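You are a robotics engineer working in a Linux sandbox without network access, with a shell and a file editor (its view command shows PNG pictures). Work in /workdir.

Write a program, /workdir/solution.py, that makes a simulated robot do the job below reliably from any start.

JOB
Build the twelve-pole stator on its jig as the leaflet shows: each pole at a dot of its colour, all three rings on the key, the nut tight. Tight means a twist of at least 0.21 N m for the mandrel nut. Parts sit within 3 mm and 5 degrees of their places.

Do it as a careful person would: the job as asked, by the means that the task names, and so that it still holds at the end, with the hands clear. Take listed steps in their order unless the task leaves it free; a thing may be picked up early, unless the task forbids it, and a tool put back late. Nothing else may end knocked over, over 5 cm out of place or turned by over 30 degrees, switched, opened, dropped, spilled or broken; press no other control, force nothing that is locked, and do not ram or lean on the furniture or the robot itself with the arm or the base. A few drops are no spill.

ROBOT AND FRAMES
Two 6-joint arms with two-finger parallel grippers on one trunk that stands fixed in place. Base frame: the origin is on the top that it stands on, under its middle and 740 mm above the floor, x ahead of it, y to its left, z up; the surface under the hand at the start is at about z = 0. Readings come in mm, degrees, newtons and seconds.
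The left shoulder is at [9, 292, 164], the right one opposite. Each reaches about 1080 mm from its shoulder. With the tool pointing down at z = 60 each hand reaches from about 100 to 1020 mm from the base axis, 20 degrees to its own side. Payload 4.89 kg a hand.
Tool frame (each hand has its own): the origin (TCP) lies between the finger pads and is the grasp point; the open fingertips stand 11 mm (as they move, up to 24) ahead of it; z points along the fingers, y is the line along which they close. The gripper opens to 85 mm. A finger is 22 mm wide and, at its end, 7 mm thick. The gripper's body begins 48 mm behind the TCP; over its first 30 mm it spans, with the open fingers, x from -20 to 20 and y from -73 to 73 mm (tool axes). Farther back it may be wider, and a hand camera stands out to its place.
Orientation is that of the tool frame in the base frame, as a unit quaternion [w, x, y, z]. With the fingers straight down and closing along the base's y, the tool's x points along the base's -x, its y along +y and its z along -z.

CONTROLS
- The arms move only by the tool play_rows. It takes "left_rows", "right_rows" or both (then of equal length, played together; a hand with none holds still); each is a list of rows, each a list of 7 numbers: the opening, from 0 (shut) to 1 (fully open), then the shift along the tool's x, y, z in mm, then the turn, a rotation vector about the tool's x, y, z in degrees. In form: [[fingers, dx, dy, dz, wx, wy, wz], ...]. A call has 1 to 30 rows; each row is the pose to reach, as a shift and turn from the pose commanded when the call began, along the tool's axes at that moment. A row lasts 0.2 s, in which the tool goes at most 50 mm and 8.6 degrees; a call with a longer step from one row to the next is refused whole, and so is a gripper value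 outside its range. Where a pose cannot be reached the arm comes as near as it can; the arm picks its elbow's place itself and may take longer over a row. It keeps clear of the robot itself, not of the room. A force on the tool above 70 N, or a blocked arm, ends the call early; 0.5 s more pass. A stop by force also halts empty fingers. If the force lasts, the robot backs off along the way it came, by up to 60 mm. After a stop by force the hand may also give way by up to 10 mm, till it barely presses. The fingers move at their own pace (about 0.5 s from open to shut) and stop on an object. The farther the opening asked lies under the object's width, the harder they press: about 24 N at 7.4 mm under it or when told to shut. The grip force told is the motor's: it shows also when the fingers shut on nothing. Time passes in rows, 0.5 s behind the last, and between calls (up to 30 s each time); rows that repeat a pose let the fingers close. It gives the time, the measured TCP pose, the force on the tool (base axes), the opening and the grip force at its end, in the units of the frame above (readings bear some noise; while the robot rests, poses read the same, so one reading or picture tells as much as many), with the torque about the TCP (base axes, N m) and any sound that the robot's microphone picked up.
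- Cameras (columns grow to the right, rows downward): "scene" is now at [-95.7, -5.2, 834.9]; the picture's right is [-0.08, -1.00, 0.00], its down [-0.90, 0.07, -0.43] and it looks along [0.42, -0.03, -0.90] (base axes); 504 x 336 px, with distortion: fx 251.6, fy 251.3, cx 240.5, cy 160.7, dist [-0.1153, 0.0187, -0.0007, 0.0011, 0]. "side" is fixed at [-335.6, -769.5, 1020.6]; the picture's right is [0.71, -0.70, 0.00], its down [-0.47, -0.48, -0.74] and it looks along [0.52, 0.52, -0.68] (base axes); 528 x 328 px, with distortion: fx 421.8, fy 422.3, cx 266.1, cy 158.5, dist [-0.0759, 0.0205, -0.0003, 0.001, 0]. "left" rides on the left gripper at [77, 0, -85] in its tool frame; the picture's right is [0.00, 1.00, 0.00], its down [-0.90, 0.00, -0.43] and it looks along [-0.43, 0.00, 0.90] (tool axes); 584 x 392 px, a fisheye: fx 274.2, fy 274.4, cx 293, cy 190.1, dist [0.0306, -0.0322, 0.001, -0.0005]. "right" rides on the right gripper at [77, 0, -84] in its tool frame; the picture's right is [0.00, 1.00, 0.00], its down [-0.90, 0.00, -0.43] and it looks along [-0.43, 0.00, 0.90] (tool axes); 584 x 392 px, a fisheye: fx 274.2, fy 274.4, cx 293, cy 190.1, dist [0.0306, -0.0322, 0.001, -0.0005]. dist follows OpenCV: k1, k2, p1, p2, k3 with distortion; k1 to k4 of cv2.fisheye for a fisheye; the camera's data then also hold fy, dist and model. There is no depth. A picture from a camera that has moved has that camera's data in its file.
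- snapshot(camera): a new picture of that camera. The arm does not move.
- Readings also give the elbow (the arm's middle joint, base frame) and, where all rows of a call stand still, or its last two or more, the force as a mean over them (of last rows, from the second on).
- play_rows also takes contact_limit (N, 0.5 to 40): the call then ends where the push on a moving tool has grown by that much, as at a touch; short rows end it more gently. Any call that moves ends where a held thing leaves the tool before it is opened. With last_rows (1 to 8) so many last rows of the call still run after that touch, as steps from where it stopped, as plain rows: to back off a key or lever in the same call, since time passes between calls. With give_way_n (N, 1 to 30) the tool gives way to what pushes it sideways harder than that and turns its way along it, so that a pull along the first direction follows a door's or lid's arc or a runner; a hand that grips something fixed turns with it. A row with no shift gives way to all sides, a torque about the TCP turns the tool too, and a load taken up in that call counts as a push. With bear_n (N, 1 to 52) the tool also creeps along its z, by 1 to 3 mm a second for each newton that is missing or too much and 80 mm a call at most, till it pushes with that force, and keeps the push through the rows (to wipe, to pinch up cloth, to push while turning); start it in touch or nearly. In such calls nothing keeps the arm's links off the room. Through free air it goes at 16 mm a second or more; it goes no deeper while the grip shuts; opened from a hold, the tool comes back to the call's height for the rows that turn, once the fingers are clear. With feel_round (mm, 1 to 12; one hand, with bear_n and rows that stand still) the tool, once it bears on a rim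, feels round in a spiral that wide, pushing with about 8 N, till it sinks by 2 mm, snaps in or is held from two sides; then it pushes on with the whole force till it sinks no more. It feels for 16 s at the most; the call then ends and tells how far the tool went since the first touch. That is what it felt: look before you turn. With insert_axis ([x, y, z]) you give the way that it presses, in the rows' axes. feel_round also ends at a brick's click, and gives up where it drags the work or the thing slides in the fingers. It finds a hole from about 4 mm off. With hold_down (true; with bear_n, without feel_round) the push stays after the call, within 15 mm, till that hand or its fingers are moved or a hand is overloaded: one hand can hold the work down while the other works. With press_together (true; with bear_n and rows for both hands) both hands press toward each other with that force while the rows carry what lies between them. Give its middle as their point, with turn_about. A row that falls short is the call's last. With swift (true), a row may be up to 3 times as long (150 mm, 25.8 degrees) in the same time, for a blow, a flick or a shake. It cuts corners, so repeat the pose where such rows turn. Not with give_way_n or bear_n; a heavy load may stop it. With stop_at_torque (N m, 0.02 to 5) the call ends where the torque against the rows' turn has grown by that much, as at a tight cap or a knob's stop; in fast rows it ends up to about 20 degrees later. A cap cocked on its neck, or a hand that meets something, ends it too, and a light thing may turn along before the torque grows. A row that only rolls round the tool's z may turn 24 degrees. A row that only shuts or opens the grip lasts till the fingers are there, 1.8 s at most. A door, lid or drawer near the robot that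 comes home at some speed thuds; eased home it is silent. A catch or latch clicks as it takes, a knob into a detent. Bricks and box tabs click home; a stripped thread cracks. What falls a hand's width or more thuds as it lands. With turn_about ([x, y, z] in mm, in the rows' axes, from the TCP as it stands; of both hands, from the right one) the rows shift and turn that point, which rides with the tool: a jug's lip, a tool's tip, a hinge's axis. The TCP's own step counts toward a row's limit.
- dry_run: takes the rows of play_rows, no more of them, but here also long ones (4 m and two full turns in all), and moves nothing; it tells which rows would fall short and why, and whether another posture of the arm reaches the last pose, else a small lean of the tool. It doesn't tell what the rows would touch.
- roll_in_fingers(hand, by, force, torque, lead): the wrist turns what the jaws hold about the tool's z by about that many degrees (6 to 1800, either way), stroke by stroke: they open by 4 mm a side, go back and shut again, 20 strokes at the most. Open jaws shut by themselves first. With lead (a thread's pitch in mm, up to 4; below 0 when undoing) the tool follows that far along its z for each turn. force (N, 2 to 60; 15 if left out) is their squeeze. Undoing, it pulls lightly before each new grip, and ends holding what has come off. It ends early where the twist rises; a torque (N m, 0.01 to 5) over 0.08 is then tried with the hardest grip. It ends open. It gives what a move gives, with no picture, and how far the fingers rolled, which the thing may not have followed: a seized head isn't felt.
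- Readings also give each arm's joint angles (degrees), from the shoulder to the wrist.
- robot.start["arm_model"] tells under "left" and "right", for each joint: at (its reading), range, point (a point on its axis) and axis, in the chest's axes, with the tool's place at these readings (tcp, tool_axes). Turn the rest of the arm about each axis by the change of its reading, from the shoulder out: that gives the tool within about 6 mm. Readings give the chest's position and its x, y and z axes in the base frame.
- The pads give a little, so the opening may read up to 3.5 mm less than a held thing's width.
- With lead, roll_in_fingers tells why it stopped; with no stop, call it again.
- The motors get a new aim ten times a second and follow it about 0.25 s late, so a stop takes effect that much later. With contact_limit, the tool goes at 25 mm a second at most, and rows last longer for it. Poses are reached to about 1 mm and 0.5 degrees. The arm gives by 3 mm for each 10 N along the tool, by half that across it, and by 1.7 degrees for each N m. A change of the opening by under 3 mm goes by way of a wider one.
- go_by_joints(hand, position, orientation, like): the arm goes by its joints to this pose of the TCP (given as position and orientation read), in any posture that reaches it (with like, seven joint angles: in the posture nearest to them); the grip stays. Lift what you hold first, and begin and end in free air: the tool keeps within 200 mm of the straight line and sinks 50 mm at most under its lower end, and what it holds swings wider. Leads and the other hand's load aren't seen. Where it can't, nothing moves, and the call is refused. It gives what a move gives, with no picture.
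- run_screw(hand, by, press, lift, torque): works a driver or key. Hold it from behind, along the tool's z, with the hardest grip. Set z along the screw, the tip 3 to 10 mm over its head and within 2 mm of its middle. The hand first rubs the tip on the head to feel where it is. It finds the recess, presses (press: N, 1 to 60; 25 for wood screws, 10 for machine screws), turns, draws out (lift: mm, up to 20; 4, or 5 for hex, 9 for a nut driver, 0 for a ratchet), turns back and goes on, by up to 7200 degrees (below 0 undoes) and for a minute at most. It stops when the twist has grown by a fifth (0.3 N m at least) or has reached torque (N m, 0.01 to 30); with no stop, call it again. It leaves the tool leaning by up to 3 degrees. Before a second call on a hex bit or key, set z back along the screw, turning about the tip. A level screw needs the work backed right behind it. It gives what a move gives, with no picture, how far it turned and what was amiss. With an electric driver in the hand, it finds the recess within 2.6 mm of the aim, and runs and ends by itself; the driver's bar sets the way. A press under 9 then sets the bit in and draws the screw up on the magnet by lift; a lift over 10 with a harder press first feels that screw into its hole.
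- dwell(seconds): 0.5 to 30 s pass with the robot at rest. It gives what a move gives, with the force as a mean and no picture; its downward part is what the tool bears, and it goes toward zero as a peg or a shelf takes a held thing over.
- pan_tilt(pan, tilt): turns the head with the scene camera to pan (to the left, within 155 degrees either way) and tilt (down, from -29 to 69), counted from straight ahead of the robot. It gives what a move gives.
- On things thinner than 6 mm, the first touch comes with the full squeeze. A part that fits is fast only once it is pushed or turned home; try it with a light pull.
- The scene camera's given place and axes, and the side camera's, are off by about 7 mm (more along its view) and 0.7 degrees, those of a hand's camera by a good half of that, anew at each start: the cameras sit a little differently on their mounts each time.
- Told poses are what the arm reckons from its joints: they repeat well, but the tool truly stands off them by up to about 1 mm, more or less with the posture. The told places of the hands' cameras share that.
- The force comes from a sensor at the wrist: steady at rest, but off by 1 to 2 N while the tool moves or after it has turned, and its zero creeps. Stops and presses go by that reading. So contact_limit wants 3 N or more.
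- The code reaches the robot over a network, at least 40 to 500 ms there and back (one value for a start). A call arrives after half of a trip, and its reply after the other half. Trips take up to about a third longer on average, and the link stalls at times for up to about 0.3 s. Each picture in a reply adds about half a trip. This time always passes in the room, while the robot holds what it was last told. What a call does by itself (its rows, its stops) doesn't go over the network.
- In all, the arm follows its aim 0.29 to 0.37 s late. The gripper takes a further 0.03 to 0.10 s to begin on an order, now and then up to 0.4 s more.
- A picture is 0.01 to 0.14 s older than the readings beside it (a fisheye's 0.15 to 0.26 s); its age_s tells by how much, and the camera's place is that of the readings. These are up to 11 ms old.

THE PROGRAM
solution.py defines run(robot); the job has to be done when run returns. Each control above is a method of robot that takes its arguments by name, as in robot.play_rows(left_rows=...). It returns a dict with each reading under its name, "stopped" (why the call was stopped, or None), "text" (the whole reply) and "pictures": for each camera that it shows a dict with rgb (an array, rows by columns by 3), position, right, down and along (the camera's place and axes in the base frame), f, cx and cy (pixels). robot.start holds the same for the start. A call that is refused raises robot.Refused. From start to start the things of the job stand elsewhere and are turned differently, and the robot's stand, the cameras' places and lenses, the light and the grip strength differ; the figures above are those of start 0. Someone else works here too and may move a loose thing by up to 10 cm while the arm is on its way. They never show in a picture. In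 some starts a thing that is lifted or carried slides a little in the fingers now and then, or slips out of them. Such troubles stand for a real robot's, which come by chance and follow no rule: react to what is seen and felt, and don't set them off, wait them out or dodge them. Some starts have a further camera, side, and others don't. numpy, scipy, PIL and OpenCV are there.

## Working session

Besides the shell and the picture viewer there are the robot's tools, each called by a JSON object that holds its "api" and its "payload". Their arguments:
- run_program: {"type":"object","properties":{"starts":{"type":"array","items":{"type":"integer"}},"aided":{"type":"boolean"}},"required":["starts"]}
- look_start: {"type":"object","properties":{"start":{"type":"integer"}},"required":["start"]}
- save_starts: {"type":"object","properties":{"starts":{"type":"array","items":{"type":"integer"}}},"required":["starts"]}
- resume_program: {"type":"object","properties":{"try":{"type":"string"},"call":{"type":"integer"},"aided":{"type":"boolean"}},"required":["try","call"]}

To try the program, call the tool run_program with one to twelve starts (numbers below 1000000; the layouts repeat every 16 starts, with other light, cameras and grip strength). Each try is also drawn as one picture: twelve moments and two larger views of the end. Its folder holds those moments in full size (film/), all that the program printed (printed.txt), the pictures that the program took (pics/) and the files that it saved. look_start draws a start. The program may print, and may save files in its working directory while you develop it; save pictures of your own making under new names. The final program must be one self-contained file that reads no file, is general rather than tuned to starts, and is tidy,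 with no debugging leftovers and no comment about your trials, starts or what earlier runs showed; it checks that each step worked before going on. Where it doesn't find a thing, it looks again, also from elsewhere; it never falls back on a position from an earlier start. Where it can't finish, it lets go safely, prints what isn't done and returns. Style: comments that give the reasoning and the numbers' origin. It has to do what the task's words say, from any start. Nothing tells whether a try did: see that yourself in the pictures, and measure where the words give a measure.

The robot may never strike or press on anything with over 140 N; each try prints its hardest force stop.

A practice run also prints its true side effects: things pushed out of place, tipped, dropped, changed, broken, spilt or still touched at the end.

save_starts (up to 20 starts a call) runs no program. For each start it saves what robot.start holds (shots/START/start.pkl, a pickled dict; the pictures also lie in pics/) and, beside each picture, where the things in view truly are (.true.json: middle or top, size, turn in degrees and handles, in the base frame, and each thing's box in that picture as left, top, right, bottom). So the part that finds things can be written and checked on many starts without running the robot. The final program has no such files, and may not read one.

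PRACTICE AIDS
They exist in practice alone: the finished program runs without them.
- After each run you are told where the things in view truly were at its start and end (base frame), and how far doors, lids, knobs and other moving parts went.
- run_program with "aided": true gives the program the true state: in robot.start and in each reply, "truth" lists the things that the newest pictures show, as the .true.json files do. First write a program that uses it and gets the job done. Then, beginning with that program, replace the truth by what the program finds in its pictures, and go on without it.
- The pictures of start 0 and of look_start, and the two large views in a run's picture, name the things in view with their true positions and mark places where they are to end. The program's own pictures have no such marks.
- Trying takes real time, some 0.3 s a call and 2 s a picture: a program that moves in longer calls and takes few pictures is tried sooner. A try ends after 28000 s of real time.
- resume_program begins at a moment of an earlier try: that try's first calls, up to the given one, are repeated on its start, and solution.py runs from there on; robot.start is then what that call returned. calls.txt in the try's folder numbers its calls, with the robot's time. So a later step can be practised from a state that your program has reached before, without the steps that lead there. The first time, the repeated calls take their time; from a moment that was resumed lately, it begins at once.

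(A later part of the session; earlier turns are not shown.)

```bash
cd /workdir/dev/src; cat h_grips.py i_bench.py
```

```text
# ---------------------------------------------------------------- grips

def all_round(step, x=0.0, start=0):
    return [shift(x) @ turn(z=angle) for angle in range(start, 360, step)]


# Where the pads can press on a part. A hold has frames in which the pads close along y
# and touch along z; then the width, the lowest and highest z of the contact, and the z
# that the pads must stay above. Only a part's first hold leaves room for building it in.
HOLDS = {
    "hub": [(all_round(30), 58.0, 5, 20, 1)],                                        # on the teeth
    "flange": [(all_round(15), 33.8, 9, 16.7, 7), (all_round(15), 56.8, 0, 3.5, -9)],  # on the boss, on the rim
    "star ring": [(all_round(15), 54.0, 1.8, 8.4, 1.5)],                             # above the tabs
    "terminal ring": [(all_round(15), 57.0, 1.5, 8, 1)],
    "nut": [(all_round(15), 29.6, 12, 22.5, 4)],                                     # on the head
    **dict.fromkeys(POLE_COLOURS, [
        (all_round(180, start=90), 20.6, 32.4, 41.4, 29),                            # on the flanges, above the steel
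        (all_round(180, -1.2, 90), 30.0, 9, 27, 2),                                  # on dovetail and shoe
        (all_round(180, 9.5), 25.0, 7.5, 27.5, 2),                                   # on the shoe's edges
        (all_round(180, 8.0), 22.6, 30, 41, 29),                                     # on the outer flange's edges
        ([shift(z=20.7) @ turn(x=angle) for angle in (90, -90)], 41.4, -7, 7, -30)])}  # on top and bottom
STEEPEST = 61.0  # the hand's lean from upright at which its body nears the bench
HOVER = 42.0     # the open fingers wait this far back from their grip, above any part


def slant(tool):
    return 180.0 - tilt(tool)


def way_in(tool):
    return [tool @ shift(z=-back) for back in (HOVER, HOVER / 2, 0)]


def has_free_way(tool, opening, obstacles):
    """Whether the hand, from the knuckles back, stays well clear on its way to a grip and away."""
    balls = hand_balls(np.eye(4), opening)
    balls = balls[balls[:, 2] < -18]
    swept = np.vstack([np.column_stack([carry(pose, balls[:, :3]), balls[:, 3]]) for pose in way_in(tool)])
    return clearance(swept, obstacles) > 8


class Grip:
    """A way to hold a part. pose is the tool's in the part's frame."""

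    def __init__(self, part, pose, rank, width, opening):
        self.pose, self.width, self.opening = pose, width, opening
        # A pole must go deep into its slot before it is let go, and the nut is turned about the tool's axis.
        steepest = 16 if part.shape is POLE or part.name == "flange" else 1 if part.name == "nut" else 31
        self.fit_to_build = rank == 0 and slant(pose) < steepest and abs(carry(inverse(pose), [0, 0, part.shape.height])[0]) < 6
        # The attitude in which the part can be set down: as upright as the hand, which must
        # not come under it, allows. If there is none, then as it lay. A ring that is stood on
        # its edge falls upright from a tilt of 72 degrees; from more, it rolls away.
        self.resting, most = attitude_of(part.pose), 72 if part.shape.height < 19 else 180
        axis = unit(np.cross([0, 0, 1], pose[:3, 2]) + 1e-6 * pose[:3, 1])
        for lean in range(55, 25, -5) if abs(pose[2, 1]) < 0.5 else ():
            attitude = turn(*axis * max(0.0, slant(pose) - lean))
            bench = carry(attitude, part.shape.corners)[:, 2].min()
            if tilt(attitude) < most and underside(hand_balls(attitude @ pose, opening)) > bench - 1:
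                self.resting = attitude
                break


class Clutter:
    """Where views show sharp edges round a part: low things without a model, such as a tray's rim."""
    HEIGHT, REACH = 13.0, 90

    def __init__(self, part, views):
        self.corner = part.middle[:2] - self.REACH
        grid = level_grid(self.corner, self.corner + 2 * self.REACH, 1.0, 9.0)
        edges = np.full(grid.shape[:2], np.inf, np.float32)
        for view in views:
            shade = np.log(view.sample(grid)[0].mean(-1).clip(0) + 15)
            sharp = np.abs(cv2.GaussianBlur(shade, (0, 0), 1) - cv2.GaussianBlur(shade, (0, 0), 2))
            outline = np.zeros(grid.shape[:2], np.uint8)
            eye, corners = view.camera[:3, 3], carry(part.pose, part.shape.corners)
            cast = eye + (corners - eye) * (9.0 - eye[2]) / (corners[:, 2:] - eye[2])
            cv2.fillConvexPoly(outline, cv2.convexHull((cast[:, :2] - self.corner)[:, ::-1].astype(np.int32)), 1)
            clear = ~grow(outline | ~view.shows(grid), 3)
            edges = np.where(clear, np.minimum(edges, ndimage.maximum_filter(sharp * clear, 7)), edges)
        self.edges = np.clip(np.where(np.isfinite(edges), edges, 0) / 0.03 - 0.5, 0, 1)

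    def under(self, points):
        low = points[points[:, 2] < self.HEIGHT]
        return ndimage.map_coordinates(self.edges, (low[:, :2] - self.corner).T, order=0).max(initial=0.0)


def pad_placings(part):
    """Tool poses on each hold, from all sides and as deep as the bench allows,
    with the hold's rank and width and the length of the contact."""
    bench = max(carry(part.pose, part.shape.corners)[:, 2].min(), 0) + 1.0
    for rank, (frames, width, low, high, lowest) in enumerate(HOLDS[part.name]):
        line, tip = np.linspace([0, 0, low], [0, 0, high], 21), fingertip(width)
        corners = np.array(list(itertools.product((-11, 11), (-width / 2 - 9, width / 2 + 9), [tip])))
        for hold, lean in itertools.product(frames, range(-180, 180, 15)):
            attitude = DOWN @ turn(y=lean)
            steepness = np.cos(np.radians(slant(part.pose @ hold @ attitude)))
            for aside in (0, -7, 7, -9, 9) if steepness > np.cos(np.radians(STEEPEST)) else ():
                pose = shift(*line.mean(0)) @ attitude @ shift(aside, 0, max((high - low) / 2, 3.0) - tip)
                too_deep = [0.0, (bench - carry(part.pose @ hold @ pose, corners)[:, 2].min()) / steepness]
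                if abs(lean) < 80:
                    too_deep.append((lowest - carry(pose, corners)[:, 2].min()) / np.cos(np.radians(lean)))
                pose = pose @ shift(z=-max(too_deep))
                on_pad = carry(inverse(pose), line)
                contact = (high - low) * np.mean((np.abs(on_pad[:, 0]) < 11) & (on_pad[:, 2] < tip + 0.1))
                # From the side or from below, a pole's steel or the flange's rim would be in the way.
                if contact > 3.0 and (abs(lean) < 80 or lowest < 5):
                    yield hold @ pose, rank, width, contact - abs(aside) / 7


def grips(part, obstacles, clutter=None):
    """The grips on a part that leave the hand clear of the obstacles, best first."""
    near = [obstacle for obstacle in obstacles if clearance(at_height(part.middle[None], 0), [obstacle]) < 300]
    near.append(bench_block(-8))
    found = []
    for pose, rank, width, contact in pad_placings(part):
        tool = part.pose @ pose
        for spare in (11.0, 6.0):
            balls = hand_balls(tool, width + spare)
            gap = clearance(balls, near)
            if gap > 4:
                break
        grip = Grip(part, pose, rank, width, width + spare)
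        cost = ((slant(tool) / 40) ** 2 + (slant(grip.resting @ pose) / 40) ** 2 + slant(pose) / 60
                + tilt(grip.resting) / 6 + 12 / contact + 6 / np.clip(gap, 0.1, 8) + 6 / spare
                + 4 * (not grip.fit_to_build) + (3 * clutter.under(balls) if clutter else 0))
        found += [(cost, grip)] if gap > 1.5 and underside(balls[balls[:, 3] > 0]) > 5 else []
    return [grip for _, grip in sorted(found, key=lambda entry: entry[0])]


# ---------------------------------------------------------------- the loose parts

TOUCH = 6.0       # N; well above the force sensor's error
CREEP = 1.5       # mm a row: the arm's lag then adds some 8 N to a touch


class Bench:
    """Knows where the loose parts are, picks them up and sets them down."""

    def __init__(self, cell):
        self.cell, self.parts, self.built, self.views = cell, [], [], []
        self.held = None        # arm, part and grip
        self.lost_at = None     # where the part in work was last, if it isn't known where it is now
        self.dropped = set()    # names of parts that may lie anyhow
        self.mishaps = []       # places where a step failed
        self.failed_grips = []  # tool poses at which a finger met something
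        self.taken_spots = []   # places that looked free, but where something has been put since

    def blocks(self, but=None):
        """The jig and the parts as obstacles."""
        jig = self.cell.jig
        return (drum(PLATE_RADIUS, 0, PLATE_TOP, jig) + drum(22.6, 0, 18, jig) + drum(12, 0, KEY_TOP, jig)
                + drum(5, 0, STUD_TOP, jig)
                + [box for part in self.parts + self.built if part is not but for box in part.blocks()])

    def may_hold_a_part(self, point):
        """Whether a point lies on the open bench. The next job's kit begins 440 mm to the right of the jig."""
        feet = [rod(arm.base * [1, 1, 0], arm.base, 70) for arm in self.cell.arms]
        taken = self.cell.fixtures + feet + drum(PLATE_RADIUS - 3, 0, 30, self.cell.jig)
        return clearance(np.array([[*point[:2], 15, 0]]), taken) > 3 and point[1] > self.cell.jig[1, 3] - 470

    def is_over_jig(self, point):
        return length((point - self.cell.jig[:3, 3])[:2]) < PLATE_RADIUS + 5

    def doubts(self, part):
        return sum(length(place - part.middle) < 15 for place in self.mishaps)

    def missing(self, name):
        """How many parts of a name aren't known for sure. Below zero, one was taken for what it isn't."""
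        known = [part for part in self.parts if part.certain and not self.doubts(part)] + self.built
        return len(STEPS[name]) - sum(part.name == name for part in known)

    def may_have_rolled(self, name):
        return name in self.dropped and name not in POLE_COLOURS and self.missing(name) > 0

    def lose(self, part):
        """Strikes a part off the list; it will be looked for anew."""
        self.parts = [other for other in self.parts if other is not part]
        self.lost_at = part.middle
        self.mishaps.append(part.middle)

    # Looking

    def overview(self, arm, point, turned_by=0):
        """A view of some 400 mm of the bench round a point."""
        arm.asked_opening = FULL_OPENING
        outward = arm.bearing(point) + turned_by
        return self.cell.view_from(arm, [looking_at(point * [1, 1, 0], distance, outward + yaw, lean, 12)
                                         for distance in (330, 400) for lean in (10, 0, -10) for yaw in (0, 40, -40)])

    def survey(self, arm, turned_by=0):
        """Each arm looks at the far bench on its own side, and at the near bench round the other arm."""
        side = np.sign(arm.base[1])
        for x, y in ((430, 60), (420, 320), (250, 200), (90, -120), (150, -330)):
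            view = self.overview(arm, np.array([x, y * side, 0.0]), turned_by)
            self.views += [view] if view else []

    def note(self, found):
        self.parts = found + [old for old in self.parts if all(length(old.middle - new.middle) > 20 for new in found)]

    def take_stock(self, views, low=(-100, -520), high=(660, 540)):
        self.note(find_parts(views, low, high, self.may_hold_a_part))

    def arms_for(self, point):
        """The arm that reaches a point more easily comes first; neither reaches near its own foot."""
        return sorted(self.cell.arms, key=lambda arm: abs(length((point - arm.base)[:2]) - 500))

    def comb(self, name, views, centre, reach, top):
        """Looks for one part in any attitude and on top of anything, up to a height."""
        others = [part for part in self.parts if part.shape is POLE or part.certain and self.missing(part.name) >= 0]
        solids = [box for part in others + self.built for box in part.blocks()]
        solids += drum(PLATE_RADIUS, 0, PLATE_TOP, self.cell.jig) + self.cell.fixtures
        solids = [box for box in solids + [bench_block(0)] if clearance(at_height(centre[None], 0), [box]) < 1.5 * reach]
        middles = layers(centre, reach, 1.6, np.arange(6, top, 4))
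        for row in middles:
            row[gaps(at_height(row, 0), solids).min(0) < 3] = middles[-1, -1]
        for view in views:  # its built twins would draw the search to themselves
            view.screens = [*view.screens, *(box for part in self.built if part.name == name for box in part.blocks())]
        fits = [part for part in fit_anyhow(name, middles, views, 10)
                if part.convincing and clearance(at_height(part.middle[None], 0), solids) > 1]
        # A ring that seems to stand on its edge is more likely a tray's rim.
        return [part for part in fits if part.certain or name == "nut" or not 45 < tilt(part.pose) < 135]

    def note_best(self, fits):
        self.note(sorted(fits, key=lambda part: self.doubts(part) / 4 - part.merit)[:1])

    def search_round(self, name, point):
        """Looks for a lost part as far round a point as it may have been moved or have rolled."""
        arm, jig = self.arms_for(point)[0], self.cell.jig[:3, 3]
        views = list(filter(None, (self.overview(arm, point, angle) for angle in (35, -35))))
        if views:
            self.take_stock(views, point[:2] - 140, point[:2] + 140)
        if self.missing(name) > 0 and length((point - jig)[:2]) < PLATE_RADIUS + 100:
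            poses = (looking_at(jig + [0, 0, 30], 240, arm.bearing(jig) + yaw, -2, 10) for yaw in (-90, 0, 90))
            round_jig = list(filter(None, (self.cell.view_from(arm, [pose]) for pose in poses)))
            if round_jig:
                self.note_best(self.comb(name, round_jig, jig, PLATE_RADIUS + 12, STUD_TOP + 16))
        if views and self.may_have_rolled(name):
            self.note_best(self.comb(name, views, point * [1, 1, 0], 140, 32))

    def search_everywhere(self, name, turned_by):
        self.views = []
        for arm in self.cell.arms:
            self.survey(arm, turned_by)
        self.take_stock(self.views)
        if self.may_have_rolled(name):
            tiles = [(best_views(self.views, centre, 3), centre)
                     for centre in level_grid((-20, -440), (720, 540), 160, 0).reshape(-1, 3)]
            fits = [part for views, centre in tiles if len(views) > 1 for part in self.comb(name, views, centre, 85, 32)]
            self.note_best(part for part in fits if part.merit > 0.45 and self.may_hold_a_part(part.middle))

    def find(self, name):
        """A part of that name; the whole bench is searched again if none is known."""
        if self.lost_at is not None:
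            self.search_round(name, self.lost_at)
            self.lost_at = None
        for turned_by in (45, -45, None):
            parts = [part for part in self.parts if part.name == name and (part.certain or turned_by != 45)]
            if parts:  # one that lies on the jig is in the way of the others
                return max(parts, key=lambda part: part.merit - self.doubts(part) + 3 * self.is_over_jig(part.middle))
            if turned_by is not None:
                self.search_everywhere(name, turned_by)
        raise Impasse(f"the {name} part is nowhere in sight")

    def close_view(self, arm, part, views):
        """A close view from another side than those so far. The part is kept out of the hand's shadow."""
        arm.asked_opening, point = FULL_OPENING, part.middle
        screens = self.cell.obstacles(arm) + self.blocks(but=part)

        def is_useful(pose):
            eye = carry(pose, NOMINAL_MOUNT[:3, 3])
            sight = np.column_stack([np.linspace(point, eye, 12), np.linspace(22, 0, 12)])[3:]
            return (clearance(sight, screens) > 0
                    and all(unit(eye - point) @ unit(view.camera[:3, 3] - point) < 0.94 for view in views))  # 20 degrees

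        poses = (looking_at(point, distance, arm.bearing(point) + yaw, lean, 10)
                 for distances, leans in (((160, 210, 280), (-6, -20)), ((160, 210, 280), (10, 25)), ((350,), (10, -6, -20)))
                 for distance in distances for lean in leans for yaw in (45, -45, 0, 90, -90, 135, -135))
        return self.cell.view_from(arm, filter(is_useful, poses))

    def inspect(self, arm, part):
        """Locates a part closely with one hand's camera. Returns the views."""
        views = []
        for _ in range(4):
            view = self.close_view(arm, part, views)
            if view is None:
                break
            views.append(view)
            if len(views) < 2:
                continue
            found = locate(part.name, part.middle, 12, views, part.shape is POLE or part.name in self.dropped)
            if not found.convincing or not all(found.shows_in(view) for view in views):
                self.lose(part)
                raise Setback("it is not where it was")
            found = found.refitted(views)
            if part.name in (*POLE_COLOURS, "nut") or tilt(found.pose) > 45 or find_keyway(found, views):
                part.pose = found.pose
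                return views
        raise Unreachable("it can't be seen well enough")

    # Handling

    def plans(self, part, arms, seats, clutter=None):
        """Arms and grips with which a part can be picked up, and then built in or else set down."""
        def failures(grip):
            """How often it has failed here to close along the same line; the very same grip counts double."""
            steps = [inverse(part.pose @ grip.pose) @ tool for tool in self.failed_grips]
            return sum(1 + (length(step[:3, 3]) < 5 and tilt(step) < 10)
                       for step in steps if abs(step[1, 1]) > 0.9 and length(step[:3, 3]) < 35)

        others = self.blocks(but=part)
        for grip in sorted(grips(part, self.cell.fixtures + others, clutter), key=failures):
            tool = part.pose @ grip.pose
            for arm in arms if slant(tool) < 20 or has_free_way(tool, grip.opening, others) else ():
                if self.cell.reach(arm, way_in(tool), grip.opening):
                    goals = [arm.jig @ seat @ grip.pose for seat in seats]
                    if not grip.fit_to_build or any(self.cell.reach(arm, [shift(z=75) @ goal, goal], grip.width) for goal in goals):
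                        yield arm, grip

    def pick_up(self, part, seats):
        first = next(self.plans(part, self.arms_for(part.middle), seats), None)
        arm = first[0] if first else self.arms_for(part.middle)[0]
        for arm in (arm, self.cell.other(arm)):
            try:
                views = self.inspect(arm, part)
            except Unreachable:
                continue
            for _, grip in itertools.islice(self.plans(part, [arm], seats, Clutter(part, views)), 200):
                way, arm.asked_opening = way_in(part.pose @ grip.pose), grip.opening
                try:
                    self.cell.go(arm, way[0], way[1:])
                except Unreachable:
                    continue
                return self.grasp(arm, part, grip, views)
        self.lose(part)
        raise Setback("no grip on it is in reach")

    def grasp(self, arm, part, grip, views):
        view = arm.look(self.cell.obstacles(arm))
        found = part.refitted(views + [view])
        self.lose(part)  # until it is felt between the fingers
        if not found.shows_in(view) or length(found.middle - part.middle) > 2.5:
            raise Setback("it has moved")
        part.pose = found.pose
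        tool = part.pose @ grip.pose
        if (arm.move(tool @ shift(z=-HOVER / 2), pace=5, contact_limit=TOUCH)
                or arm.move(tool, pace=2.5, rest=2, contact_limit=TOUCH)):
            self.failed_grips.append(tool)
            log('  met', difference(arm.pose, tool)[:3], grip.width, round(slant(tool)))
            arm.move(tool @ shift(z=-HOVER), pace=10)
            raise Setback("a finger met something")
        arm.set_opening(0)
        if abs(arm.opening - grip.width) > (3.0 if grip.fit_to_build else 5.0):
            self.failed_grips.append(tool)
            arm.set_opening(grip.opening)
            arm.move(tool @ shift(z=-HOVER), pace=10)
            raise Setback("the fingers missed it")
        # The pads centre and square the part between them; along them it stays where it was.
        missed = difference(tool, arm.pose)
        grip.pose, grip.width = grip.pose @ shift(missed[0], 0, missed[2]), arm.opening
        self.held, self.lost_at = (arm, part, grip), None
        self.mishaps.pop()
        self.lift_gently()
        arm.move(shift(z=4) @ tool @ shift(z=4 - HOVER), pace=15)

    def lift_gently(self):
        """Lifts what is held a little, but lets go if it doesn't come along."""
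        arm = self.held[0]
        arm.move(shift(z=7) @ arm.aim, pace=4)  # on something fixed, the arm gives by that much at 23 N
        log('  lift', arm.force)
        if arm.force[2] < -12:  # the heaviest part weighs 3.5 N
            self.give_up_grip()
            arm.move(arm.aim @ shift(z=-HOVER), pace=10)
            raise Setback("it doesn't come loose")

    def has_slipped(self):
        arm, _, grip = self.held
        return abs(arm.opening - grip.width) > 4.0

    def feel_held(self):
        if self.has_slipped():
            raise Setback("it has slipped from the fingers")

    def see_held(self, view):
        """Makes sure that the part has not slid or turned between the pads. One view tells too
        little of where it has gone to build it in like that, but enough to set it down."""
        self.feel_held()
        _, part, grip = self.held
        expected = view.tool @ inverse(grip.pose)
        fits = [Part(part.name, view.tool @ shift(x, 0, z) @ inverse(grip.pose), [view], (4, 0.3, 4, 0.5, 2, 0.5),
                     stages=(1.5, 1.0), axes=grip.pose) for x, z in ((0, 0), (0, 4), (0, 9), (5, 4), (-4, 2))]
        found = max(fits, key=lambda fitted: fitted.score * fitted.edges)
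        middle = carry(expected, part.shape.middle)
        slide = length(np.cross(found.middle - middle, unit(middle - view.camera[:3, 3])))
        log('  held', round(slide,1), (view.tool[:3,:3].T@(found.middle-middle)).round(1), round(apart(found.pose, expected)[1],1), np.array([found.score, found.edges]), trh(self, view))
        if slide > 1.5 or apart(found.pose, expected)[1] > 4 or found.edges < 0.35:
            grip.pose = inverse(found.pose) @ view.tool
            raise Setback("it has slid in the fingers")

    def free_spots(self, near):
        """Plain places on the bench with room all round; near and roomy ones first."""
        spots = level_grid((140, -380), (480, 380), 20, 0).reshape(-1, 3)
        feet = [rod(arm.base * [1, 1, 0], arm.base, 120) for arm in self.cell.arms]  # with the berth that the robot keeps
        obstacles = self.cell.fixtures + feet + self.blocks()
        rooms = gaps(at_height(spots + [0, 0, 10], 0), obstacles).min(0).clip(max=110)
        for point, room in sorted(zip(spots, rooms), key=lambda entry: length(entry[0] - near) - 4 * entry[1]):
            if room > 55:
                area = point + level_grid((-36, -36), (36, 36), 1.5, 0)
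                for view in best_views(self.views, point, 1):
                    shade = cv2.GaussianBlur(np.log(view.sample(area)[0].mean(-1).clip(0) + 15), (0, 0), 1)
                    if view.shows(area).all() and np.abs(shade - cv2.GaussianBlur(shade, (0, 0), 2)).max() < 0.04:
                        yield point

    def release(self, spare):
        arm, part, grip = self.held
        part.pose = arm.pose @ inverse(grip.pose)
        self.held, self.lost_at = None, part.middle
        arm.set_opening(grip.width + spare)

    def give_up_grip(self):
        self.dropped.add(self.held[1].name)
        self.release(4.0)

    def ways_down(self):
        """For each free spot, the tool's poses above it, on it and away from it. Those with room to spare come first."""
        arm, part, grip = self.held
        obstacles = self.blocks() + [bench_block(-10)]
        for room, point in ((room, point) for room in (8, 2) for point in self.free_spots(arm.pose[:3, 3])):
            for yaw in range(0, 360, 30):
                attitude = turn(z=heading(arm.pose) - heading(grip.resting @ grip.pose) + yaw) @ grip.resting
                pose = shift(*point[:2], resting_height(part.shape, attitude)) @ attitude @ shift(*-part.shape.middle)
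                tool = pose @ grip.pose
                way = [shift(z=60) @ tool, tool, shift(z=5) @ tool @ shift(z=-HOVER)]
                reach = self.cell.reach(arm, way, grip.opening)
                if (reach and reach[0] >= room and has_free_way(tool, grip.opening, obstacles)
                        and all(length(point - taken) > 60 for taken in self.taken_spots)):
                    yield point, way

    def set_down(self):
        """Stands the held part on a free spot, as upright as the grip allows."""
        arm, part, _ = self.held
        for point, (above, tool, away) in itertools.islice(self.ways_down(), 150):
            try:
                self.cell.go(arm, above, [tool, away])
            except Unreachable:
                continue
            self.feel_held()
            if arm.move(shift(z=20) @ tool, pace=5, contact_limit=TOUCH):
                self.taken_spots.append(point)
                arm.move(above)
                continue
            arm.move(shift(z=-3) @ tool, pace=CREEP, contact_limit=3)
            self.release(11)
            self.note([part])
            self.lost_at = None
            arm.move(shift(z=5) @ arm.aim @ shift(z=-HOVER), pace=12)
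            return
        raise Impasse("there is no place to set a part down")

    def free_hand(self):
        """Sets down what a hand holds, or notes where it was lost."""
        if not self.held:
            return
        arm, part, grip = self.held
        arm.set_opening(0)
        if self.has_slipped() or tilt(grip.resting) > 20:
            self.dropped.add(part.name)
        if arm.opening < 1.0:
            self.held, self.lost_at = None, arm.pose[:3, 3]
            return
        grip.width = arm.opening
        if self.is_over_jig(arm.pose[:3, 3]):  # the fingers may have shut on the jig
            self.lift_gently()
        self.set_down()
```

```bash
cd /workdir/dev/src; cat j_job.py; cat ../rec.py; cat ../torture.py
```

```text
# ---------------------------------------------------------------- building the stator

ATTEMPTS = 24     # for one part; taking it anew counts as one
NUT_PITCH = 1.25  # the stud is M8


class Job:
    def __init__(self, robot):
        self.robot = robot
        self.cell = Cell(robot)
        self.bench = Bench(self.cell)
        self.to_do = {name: list(seats) for name, seats in STEPS.items()}
        self.poles = {}  # those built in, with their seats

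    def build(self):
        for arm in self.cell.arms:
            self.bench.views += self.cell.calibrate(arm)
            self.bench.survey(arm)
        self.bench.take_stock(self.bench.views)
        for _ in range(30):  # 17 parts, and some to build in again
            name = next((name for name, seats in self.to_do.items() if seats), None)
            if name is None:
                return
            arm = self.install(name, self.to_do[name])
            try:
                if name in POLE_COLOURS and self.bench.dropped:
                    self.count_poles(arm)
                if self.poles and name != "nut":  # the nut leaves no room for the knuckles
                    self.true_up(arm)
            except (Setback, self.robot.Refused) as setback:
                print(f"checking the poles: {setback}")

    def install(self, name, seats):
        """Builds one part in, and strikes its seat off the list. Returns the arm that did it."""
        for _ in range(ATTEMPTS):
            try:
                self.bench.free_hand()
                part = self.bench.find(name)
                arm, number = self.bench.arms_for(part.middle)[0], self.seat_of(part, seats)
                if number is None:
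                    self.bench.pick_up(part, seats)
                    arm, _, grip = self.bench.held
                    if not grip.fit_to_build:
                        continue
                    number = self.put_in(seats)
                else:
                    self.finish_in_place(arm, part, arm.jig @ seats[number])
                part.pose = arm.jig @ seats[number]
                self.bench.lose(part)  # until it is felt and seen in its seat
                self.press(arm, part)
                self.check_by_sight(arm, part)
            except (Setback, self.robot.Refused) as setback:
                print(f"{name}: {setback}")
                continue
            self.bench.built.append(part)
            self.bench.lost_at = None
            seat = seats.pop(number)
            if part.shape is POLE:
                self.poles[part] = seat
            return arm
        raise Impasse(f"the {name} part could not be built in")

    def seat_of(self, part, seats):
        """The number of the seat that a part has dropped into, if any."""
        for number, seat in enumerate(seats):
            if part.shape is POLE:
                foot = shift(-13, 0, 8)  # of the dovetail, which is 20 mm long
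                offset = difference(self.cell.jig @ seat @ foot, part.pose @ foot)
                is_in = abs(offset[2]) < 19 and length(offset[3:]) < 20
            else:
                offset = difference(self.cell.jig @ seat, part.pose)
                is_in = abs(offset[2]) < (7 if part.name == "nut" else 3) and tilt(part.pose) < 12
            if is_in and length(offset[:2]) < 5 and self.bench.doubts(part) < 3:
                return number
        return None

    def finish_in_place(self, arm, part, seat):
        """A part that is nearly in isn't taken out again: a wedged pole would take the hub along."""
        outward, _, height, _, lean, _ = difference(seat, part.pose)
        if part.shape is POLE:
            self.square(arm, seat, shift(outward, 0, max(height, 0)) @ turn(y=lean))
        elif part.name == "nut":
            arm.asked_opening = 42.0
            on_head = self.go_above(arm, seat @ shift(z=height + 12 + fingertip(30)) @ DOWN, 25)
            try:
                if arm.move(on_head, pace=2.5, contact_limit=TOUCH):
                    raise Setback("a finger met something")
                self.tighten(arm)
            finally:
                arm.move(shift(z=25) @ on_head, pace=10)

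    def put_in(self, seats):
        """Brings the held part into one of its seats and lets go. Returns the seat's number."""
        arm, part, _ = self.bench.held
        number, seat = self.bring_over(seats)
        height = arm.aim[2, 3]
        try:
            if part.shape is POLE:
                self.slide_in_pole(seat)
            elif part.name == "nut":
                self.screw_on_nut(seat)
            else:
                self.slide_on_ring(seat)
        finally:
            if self.bench.held and self.bench.has_slipped():  # the fingers may have shut on the mandrel
                self.bench.give_up_grip()
            arm.move(shift(z=height - arm.aim[2, 3]) @ arm.aim, pace=10)
        return number

    def bring_over(self, seats):
        """Carries the held part over one of its seats. Returns which, and its pose as seen from there."""
        arm, part, grip = self.bench.held
        height = 14 + (POLES_TOP if part.shape is POLE else STUD_TOP)  # clear of the poles or the stud, even if it has slid
        goals = [arm.jig @ seat @ grip.pose for seat in seats]
        for number in np.argsort([apart(arm.pose, goal)[1] for goal in goals]):
            try:
                self.cell.go(arm, shift(z=height - seats[number][2, 3]) @ goals[number], [goals[number]])
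            except Unreachable:
                continue
            view = arm.look()
            self.bench.see_held(view)
            return number, jig_seen_in(view, arm.jig) @ seats[number]
        raise Setback("its seat is out of reach")

    def lower(self, pose, pace=CREEP, push=TOUCH):
        """Moves the held part to a pose, or till it meets that push. Returns how far above the pose it ends."""
        arm, _, grip = self.bench.held
        touched = arm.move(pose @ grip.pose, pace=pace, rest=2, contact_limit=push)
        self.bench.feel_held()
        log('  lower', touched, pose[2,3].round(1), difference(pose, arm.pose @ inverse(grip.pose)), arm.force, arm.opening)
        return (arm.pose @ inverse(grip.pose))[2, 3] - pose[2, 3]

    def neighbours(self, seat):
        return [part for part in self.bench.built if part.shape is POLE and 10 < apart(part.pose, seat)[0] < 30]

    def slide_in_pole(self, seat):
        arm, _, grip = self.bench.held
        # The pole is let go a little above the plate, where the knuckles still clear the stud. The inner
        # pad is wider than the gap between two neighbours, so beside one it has to stay above its top.
        pads = carry(grip.pose, finger_points(grip.width))[:, 2].min()
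        release = max(2.5, POLE.height - pads + 1.5 if self.neighbours(seat) else 0)
        # Held outward, the pole's inner flange passes the hub's edge. The dovetail enters 20 mm
        # above the seat, where the slot's mouth catches it from about a millimetre to the side.
        for outward, aside in ((0.7, 0), (0.7, 1.2), (0.7, -1.2), (1.7, 0), (-0.3, 0), (1.2, 2.4), (1.2, -2.4)):
            if (self.lower(seat @ shift(outward, aside, 32), pace=4) < 2
                    and self.lower(seat @ shift(outward, aside, 14)) < 2
                    and self.lower(seat @ shift(outward / 2, aside / 2, release)) < 4):
                self.bench.release(4.0)
                return
            arm.move(shift(z=14) @ arm.aim, pace=5)
        raise Setback("it doesn't go into its slot")

    def slide_on_ring(self, seat):
        arm, part, _ = self.bench.held
        over_key = KEY_TOP - seat[2, 3]
        # The mandrel's chamfer and the key's pointed end guide a ring that is pushed a little.
        for angle, push in ((0, 9), (0, 16), (4, 16), (-4, 16), (9, 12), (-9, 12), (15, 12), (-15, 12)):
            goal = seat @ turn(z=angle)
            if (self.lower(goal @ shift(z=over_key + 4), pace=4) < 2
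                    and self.lower(goal @ shift(z=over_key - 6), push=push) < 2
                    and self.lower(goal @ shift(z=min(5, over_key - 6)), pace=3, push=push) < 2
                    and self.lower(goal @ shift(z=-2), push=push) < 5):
                self.bench.release(4.0 if part.name == "flange" else 9.0)  # the flange's boss lies between the poles
                return
            arm.move(shift(z=over_key + 4) @ goal @ self.bench.held[2].pose, pace=5)
        raise Setback("it doesn't go down over the key")

    def screw_on_nut(self, seat):
        arm, _, _ = self.bench.held
        self.lower(seat @ shift(z=14), pace=3)
        if not 2 < self.lower(seat, pace=1) < 12:  # the stud stands 9 mm above the terminal ring
            raise Setback("it didn't meet the stud")
        self.bench.held, self.bench.lost_at = None, seat[:3, 3]  # rolling ends with open fingers
        self.tighten(arm)

    @staticmethod
    def tighten(arm):
        for _ in range(5):  # it takes some six turns
            if arm.roll(900, NUT_PITCH, torque=0.27):  # the job asks for 0.21 N m
                arm.roll(20, NUT_PITCH, torque=0.35)   # for a margin; the pads hold little more
                return
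        raise Setback("it doesn't get tight")

    def go_above(self, arm, tool, height):
        """Brings the fingers over a pose, whichever way round is nearer. Returns the pose chosen."""
        for pose in sorted((tool, tool @ turn(z=180)), key=lambda pose: apart(arm.pose, pose)[1]):
            try:
                self.cell.go(arm, shift(z=height) @ pose, [pose])
                return pose
            except Unreachable:
                continue
        raise Unreachable("the seat is out of reach")

    def press(self, arm, part):
        """Pushes a part home with both fingertips, and checks that it then stands as high as it should."""
        # The tips land on a pole's two flanges, or beside the mandrel, clear of the key and the terminal posts.
        arm.asked_opening = 12.0 if part.name in (*POLE_COLOURS, "nut") else 27.0
        across = turn(z=90) if part.shape is POLE else np.eye(4)
        give = 0.9  # of the fingers, under this push
        on_top = part.pose @ across @ shift(z=part.shape.height + fingertip(arm.asked_opening) - give) @ DOWN
        on_top = self.go_above(arm, on_top, 18)
        arm.move(shift(z=-3) @ on_top, pace=2, rest=2, contact_limit=12)
        proud = arm.pose[2, 3] - on_top[2, 3]
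        log('  press', round(proud, 1), arm.force)
        arm.move(shift(z=18) @ on_top, pace=10)
        if abs(proud) > 1.8:
            raise Setback(f"it stands {proud:.1f} mm off its height")

    def views_from_above(self, arm):
        """Views straight down on the mandrel, each with the hand's shadow on another side."""
        arm.asked_opening, top = FULL_OPENING, carry(arm.jig, [0, 0, POLES_TOP])
        now = heading(arm.pose) + 180
        views = filter(None, (self.cell.view_from(arm, [looking_at(top, 165, now + yaw, 15.5, 10)])
                              for yaw in (0, 80, -80, 160)))
        first = next(views, None)
        if first is None:
            raise Unreachable("there is no view from above")
        return itertools.chain([first], views)

    def check_by_sight(self, arm, part):
        for view in self.views_from_above(arm):
            if shows_in_seat(part, view):
                return
        raise Setback("it doesn't show in its seat")

    def count_poles(self, arm):
        """A mishap can push a pole out of its slot. Any that has gone is put back on the list."""
        gone = list(self.poles)
        for view in self.views_from_above(arm):
            gone = [part for part in gone if not shows_in_seat(part, view)]
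            if not gone:
                return
        for part in gone:
            print(f"{part.name}: it has left its seat")
            self.to_do[part.name].append(self.poles.pop(part))
            self.bench.built.remove(part)
            self.bench.lost_at = part.middle

    def true_up(self, arm):
        """A dovetail's play lets a pole twist by 6 degrees, more than the job allows. This squares any that has."""
        for _ in range(8):
            views = []
            for allowed, view in zip((2.2, 2.7), self.views_from_above(arm)):  # a view tells a twist to about a degree
                views.append(view)
                twists = {part: twist_of(part.name, arm.jig @ seat, views) for part, seat in self.poles.items()}
                log('  twists', view.n, list(twists.values()), [tr(arm.jig @ seat).split('yaw')[-1] for seat in self.poles.values()] if max(map(abs, twists.values())) > allowed else '')
                worst = max(twists, key=lambda part: abs(twists[part]))
                if abs(twists[worst]) < allowed:
                    return
            self.square(arm, arm.jig @ self.poles[worst], twisted(twists[worst]))

    def square(self, arm, seat, error):
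        """Takes a pole that is off its seat by the top of its outer flange, and sets it straight."""
        arm.asked_opening = 12.0
        pinch = shift(9.6, 0, 37.5 + fingertip(2)) @ turn(z=90) @ DOWN  # a millimetre above the bobbin's bridge
        tool = self.go_above(arm, seat @ error @ pinch, 12)
        goal = seat @ inverse(seat @ error) @ tool
        arm.move(tool, pace=CREEP, rest=2, contact_limit=TOUCH)
        if arm.pose[2, 3] < tool[2, 3] + 2:
            arm.set_opening(0)
            log('  pinch', arm.opening, arm.force, tr(seat))
            arm.move(shift(z=tool[2, 3] - goal[2, 3]) @ goal, pace=1, rest=2)
            if error[2, 3] > 1:
                arm.move(goal, pace=CREEP, contact_limit=15)
            log('  turned', arm.opening, arm.force, tr(seat))
            arm.set_opening(12.0)
        arm.move(shift(z=tool[2, 3] + 12 - arm.aim[2, 3]) @ arm.aim, pace=6)

    def withdraw(self):
        """Leaves nothing in the hands, and the hands clear of the work."""
        for _ in range(3):
            try:
                self.bench.free_hand()
                for arm in sorted(self.cell.arms, key=lambda arm: arm.pose[2, 3]):
                    self.cell.park(arm, PARKING_SWINGS[0])
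                return
            except (Setback, Impasse, self.robot.Refused):
                if self.bench.held:  # it is set down on whatever is under it
                    arm = self.bench.held[0]
                    arm.move(shift(z=-arm.aim[2, 3]) @ arm.aim, pace=3, contact_limit=3)
                    self.bench.release(11)


def run(robot):
    job = Job(robot)
    try:
        job.build()
    except (Setback, Impasse, robot.Refused) as reason:
        print(f"Stopped: {reason}.")
    job.withdraw()
    left = [f"{len(seats)} x {name}" + " pole" * (name in POLE_COLOURS) for name, seats in job.to_do.items() if seats]
    print("Not built in: " + ", ".join(left) if left else "The stator is built and its nut is tight.")

# ---- dev only
import pickle as _pk, time as _time
np.set_printoptions(precision=2,suppress=True,linewidth=170)
_T=[None]; _N=[0]; TAG=['']
def _save(v,robot_truth=None):
    d=dict(v.__dict__); d['rgb']=v.raw; del d['raw']; d['truth']=robot_truth
    _pk.dump(d,open(f'v{_N[0]:03d}_{TAG[0]}.pkl','wb')); _N[0]+=1
_vi=View.__init__
def _vi2(self,picture,*a,**k): _vi(self,picture,*a,**k); self.raw=np.asarray(picture['rgb'],np.uint8)
View.__init__=_vi2
_look=Arm.look
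def _look2(self,*a):
    v=_look(self,*a); v.hand=self.hand; v.n=_N[0]; _save(v,_T[0]); return v
Arm.look=_look2
_LOG=open('log.txt','w')
def log(*a): print(*a,file=_LOG,flush=True)

def _wrap(cls,name,after=None):
    f=getattr(cls,name)
    def g(self,*a,**k):
        old=TAG[0]; TAG[0]={'calibrate':'cal'}.get(name,name)
        try: r=f(self,*a,**k)
        finally: TAG[0]=old
        if after: after(self,r,*a)
        return r
    setattr(cls,name,g)
_CALLS=[0]
def _truth(arm,p):
    T=_T[0]
    if not T: return ''
    t=min(T,key=lambda t:length(t['centre']-p.middle)); return f"true {t['name']} {t['centre']} y{t['yaw']} t{t['tilt']}"
_wrap(Cell,'calibrate',lambda s,r,arm:(_pk.dump((arm.mount,arm.jig),open(f'mount_{arm.hand}.pkl','wb')),log(arm.hand,difference(NOMINAL_MOUNT,arm.mount),arm.jig[:3,3],round(heading(arm.jig),2))))
_wrap(Bench,'survey'); _wrap(Bench,'search_round'); _wrap(Job,'bring_over')
_wrap(Job,'check_by_sight'); _wrap(Job,'true_up')
_wrap(Bench,'take_stock',lambda s,r,*a:log('stock',len(s.parts),'; '.join(f'{p.name[:4]} {p.middle[0]:.0f},{p.middle[1]:.0f} t{tilt(p.pose):.0f} m{p.merit:.1f}' for p in s.parts)))
_wrap(Bench,'inspect',lambda s,r,arm,p:log(f'INSPECT v{_N[0]} c{_CALLS[0]} cpu{_time.process_time():.0f}',arm.hand,p.name,p.middle,round(heading(p.pose)),round(tilt(p.pose)),_truth(arm,p)))
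_wrap(Bench,'grasp',lambda s,r,arm,p,g,v:log(f'  grasp c{_CALLS[0]}',g.pose[:3,3],'slant',round(slant(g.pose)),round(slant(arm.pose)),g.width,g.opening,g.fit_to_build))
_wrap(Bench,'set_down',lambda s,r:log(f'  set down c{_CALLS[0]}',s.parts[0].middle))
_print=print
def log(*a): _print(*a,file=_LOG,flush=True)
def print(*a): log(f'PRINT v{_N[0]} c{_CALLS[0]}',*a); _print(*[str(x)[:130] for x in a])
class _Count:
    def __init__(s,r): s._r=r
    def __getattr__(s,n):
        f=getattr(s._r,n)
        if n in('start','Refused'): return f
        def g(*a,**k):
            _CALLS[0]+=1; r=f(*a,**k); t=r.get('text',''); _T[0]=r.get('truth') or _T[0]
            if 'heard' in t: log('   HEARD',_CALLS[0],t[t.index('heard'):][:60].split(chr(10))[0])
            return r
        return g
_run=run
def run(robot): _run(_Count(robot)); log('END cpu',round(_time.process_time()))

def trh(s,view):
    if not _T[0] or not s.held: return f'v{view.n}'
    arm,p,g=s.held; e=view.tool@inverse(g.pose); h={'terminal ring':18,'star ring':10,'flange':18}.get(p.name,p.shape.height)
    m=carry(e,[-1.18*(p.shape is POLE),0,h/2]); t=min(_T[0],key=lambda t:length(t['centre']-m))
    return f"TRUE v{view.n} {(view.tool[:3,:3].T@(t['centre']-m)).round(1)} yaw {round(wrap(t['yaw']+90*(p.shape is not POLE)-heading(e)))} t{t['tilt']}"

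def tr(seat):
    if not _T[0]: return ''
    m=carry(seat,[-1.18,0,20.7]); t=min(_T[0],key=lambda t:length(t['centre']-m))
    return f"T {(seat[:3,:3].T@(t['centre']-m)).round(1)} yaw {round(wrap(t['yaw']-heading(seat)))} t{t['tilt']}"
_wrap(Bench,'note_best',lambda s,r,*a:log(f'comb v{_N[0]}',[(p.name,p.middle.round(),round(tilt(p.pose)),round(float(p.merit),2),_truth(0,p)) for p in s.parts[:1]]))

# ---- dev only: deliberate drops and a torque probe
_PLAN={}; _SLIP={}; _NUT=[]; _JOB=[None]
_ji=Job.__init__
def _ji2(self,robot):
    _ji(self,robot); _JOB[0]=self
    self.rng=rng=np.random.default_rng(int(abs(sum(robot.start['left_position']))*10)+SEED)
    for n in [rng.choice(['red','yellow']),'blue']:
        _PLAN[(str(n),int(rng.integers(1,len(STEPS[n])+1)))]=rng.uniform(0,70)
    for n in [*rng.choice(['hub','flange','star ring','terminal ring','nut'],2,replace=False),rng.choice(['red','yellow','blue'])]:
        _SLIP[(str(n),int(rng.integers(1,len(STEPS[n])+1)))]=[int(rng.integers(0,2)),rng.uniform(.2,.9)]
    _NUT[:]=[int(rng.integers(0,2))]
    log('PLAN',_PLAN,_SLIP,_NUT)
Job.__init__=_ji2
_fo=Arm.follow
def _fo2(self,poses,**o):
    j=_JOB[0]
    if TAG[0]=='bring_over' and j.bench.held and j.bench.held[0] is self:
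        n=j.bench.held[1].name; k=(n,len(j.to_do[n]))
        if k in _PLAN and length((poses[-1]-j.cell.jig)[:2,3])<60:
            d=_PLAN.pop(k); i=next(i for i,p in enumerate(poses) if length((p-poses[-1])[:2,3])<=d)
            self.asked_opening=0.; _fo(self,poses[:i+1]); self.asked_opening=self.opening+8; _fo(self,[self.aim]*3); self.asked_opening=0.; _fo(self,[self.aim]*3)
            raise Setback(f'DROPPED at {(self.aim-j.cell.jig)[:3,3].round()}')
    return _fo(self,poses,**o)
Arm.follow=_fo2
_lo=Job.lower
def _lo2(self,pose,*a,**o):
    arm,p,g=self.bench.held; k=(p.name,len(self.to_do[p.name]))
    if k in _SLIP:
        _SLIP[k][0]-=1
        if _SLIP[k][0]<0:
            arm.move(arm.aim@nudge(difference(arm.aim,pose@g.pose)*_SLIP.pop(k)[1]),pace=2,contact_limit=6)
            arm.set_opening(g.width+5); arm.set_opening(0); log('SLIPPED',p.name,(arm.aim@inverse(g.pose))[2,3],arm.opening)
            raise Setback('SLIPPED')
    return _lo(self,pose,*a,**o)
Job.lower=_lo2
_ro=Arm.roll
def _ro2(self,by,*a,**k):
    r=_ro(self,by,*a,**k)
    if _NUT and (by==20)==bool(_NUT[0]):
        _NUT.clear(); raise Setback('ROLL INTERRUPTED')
    return r
Arm.roll=_ro2
```

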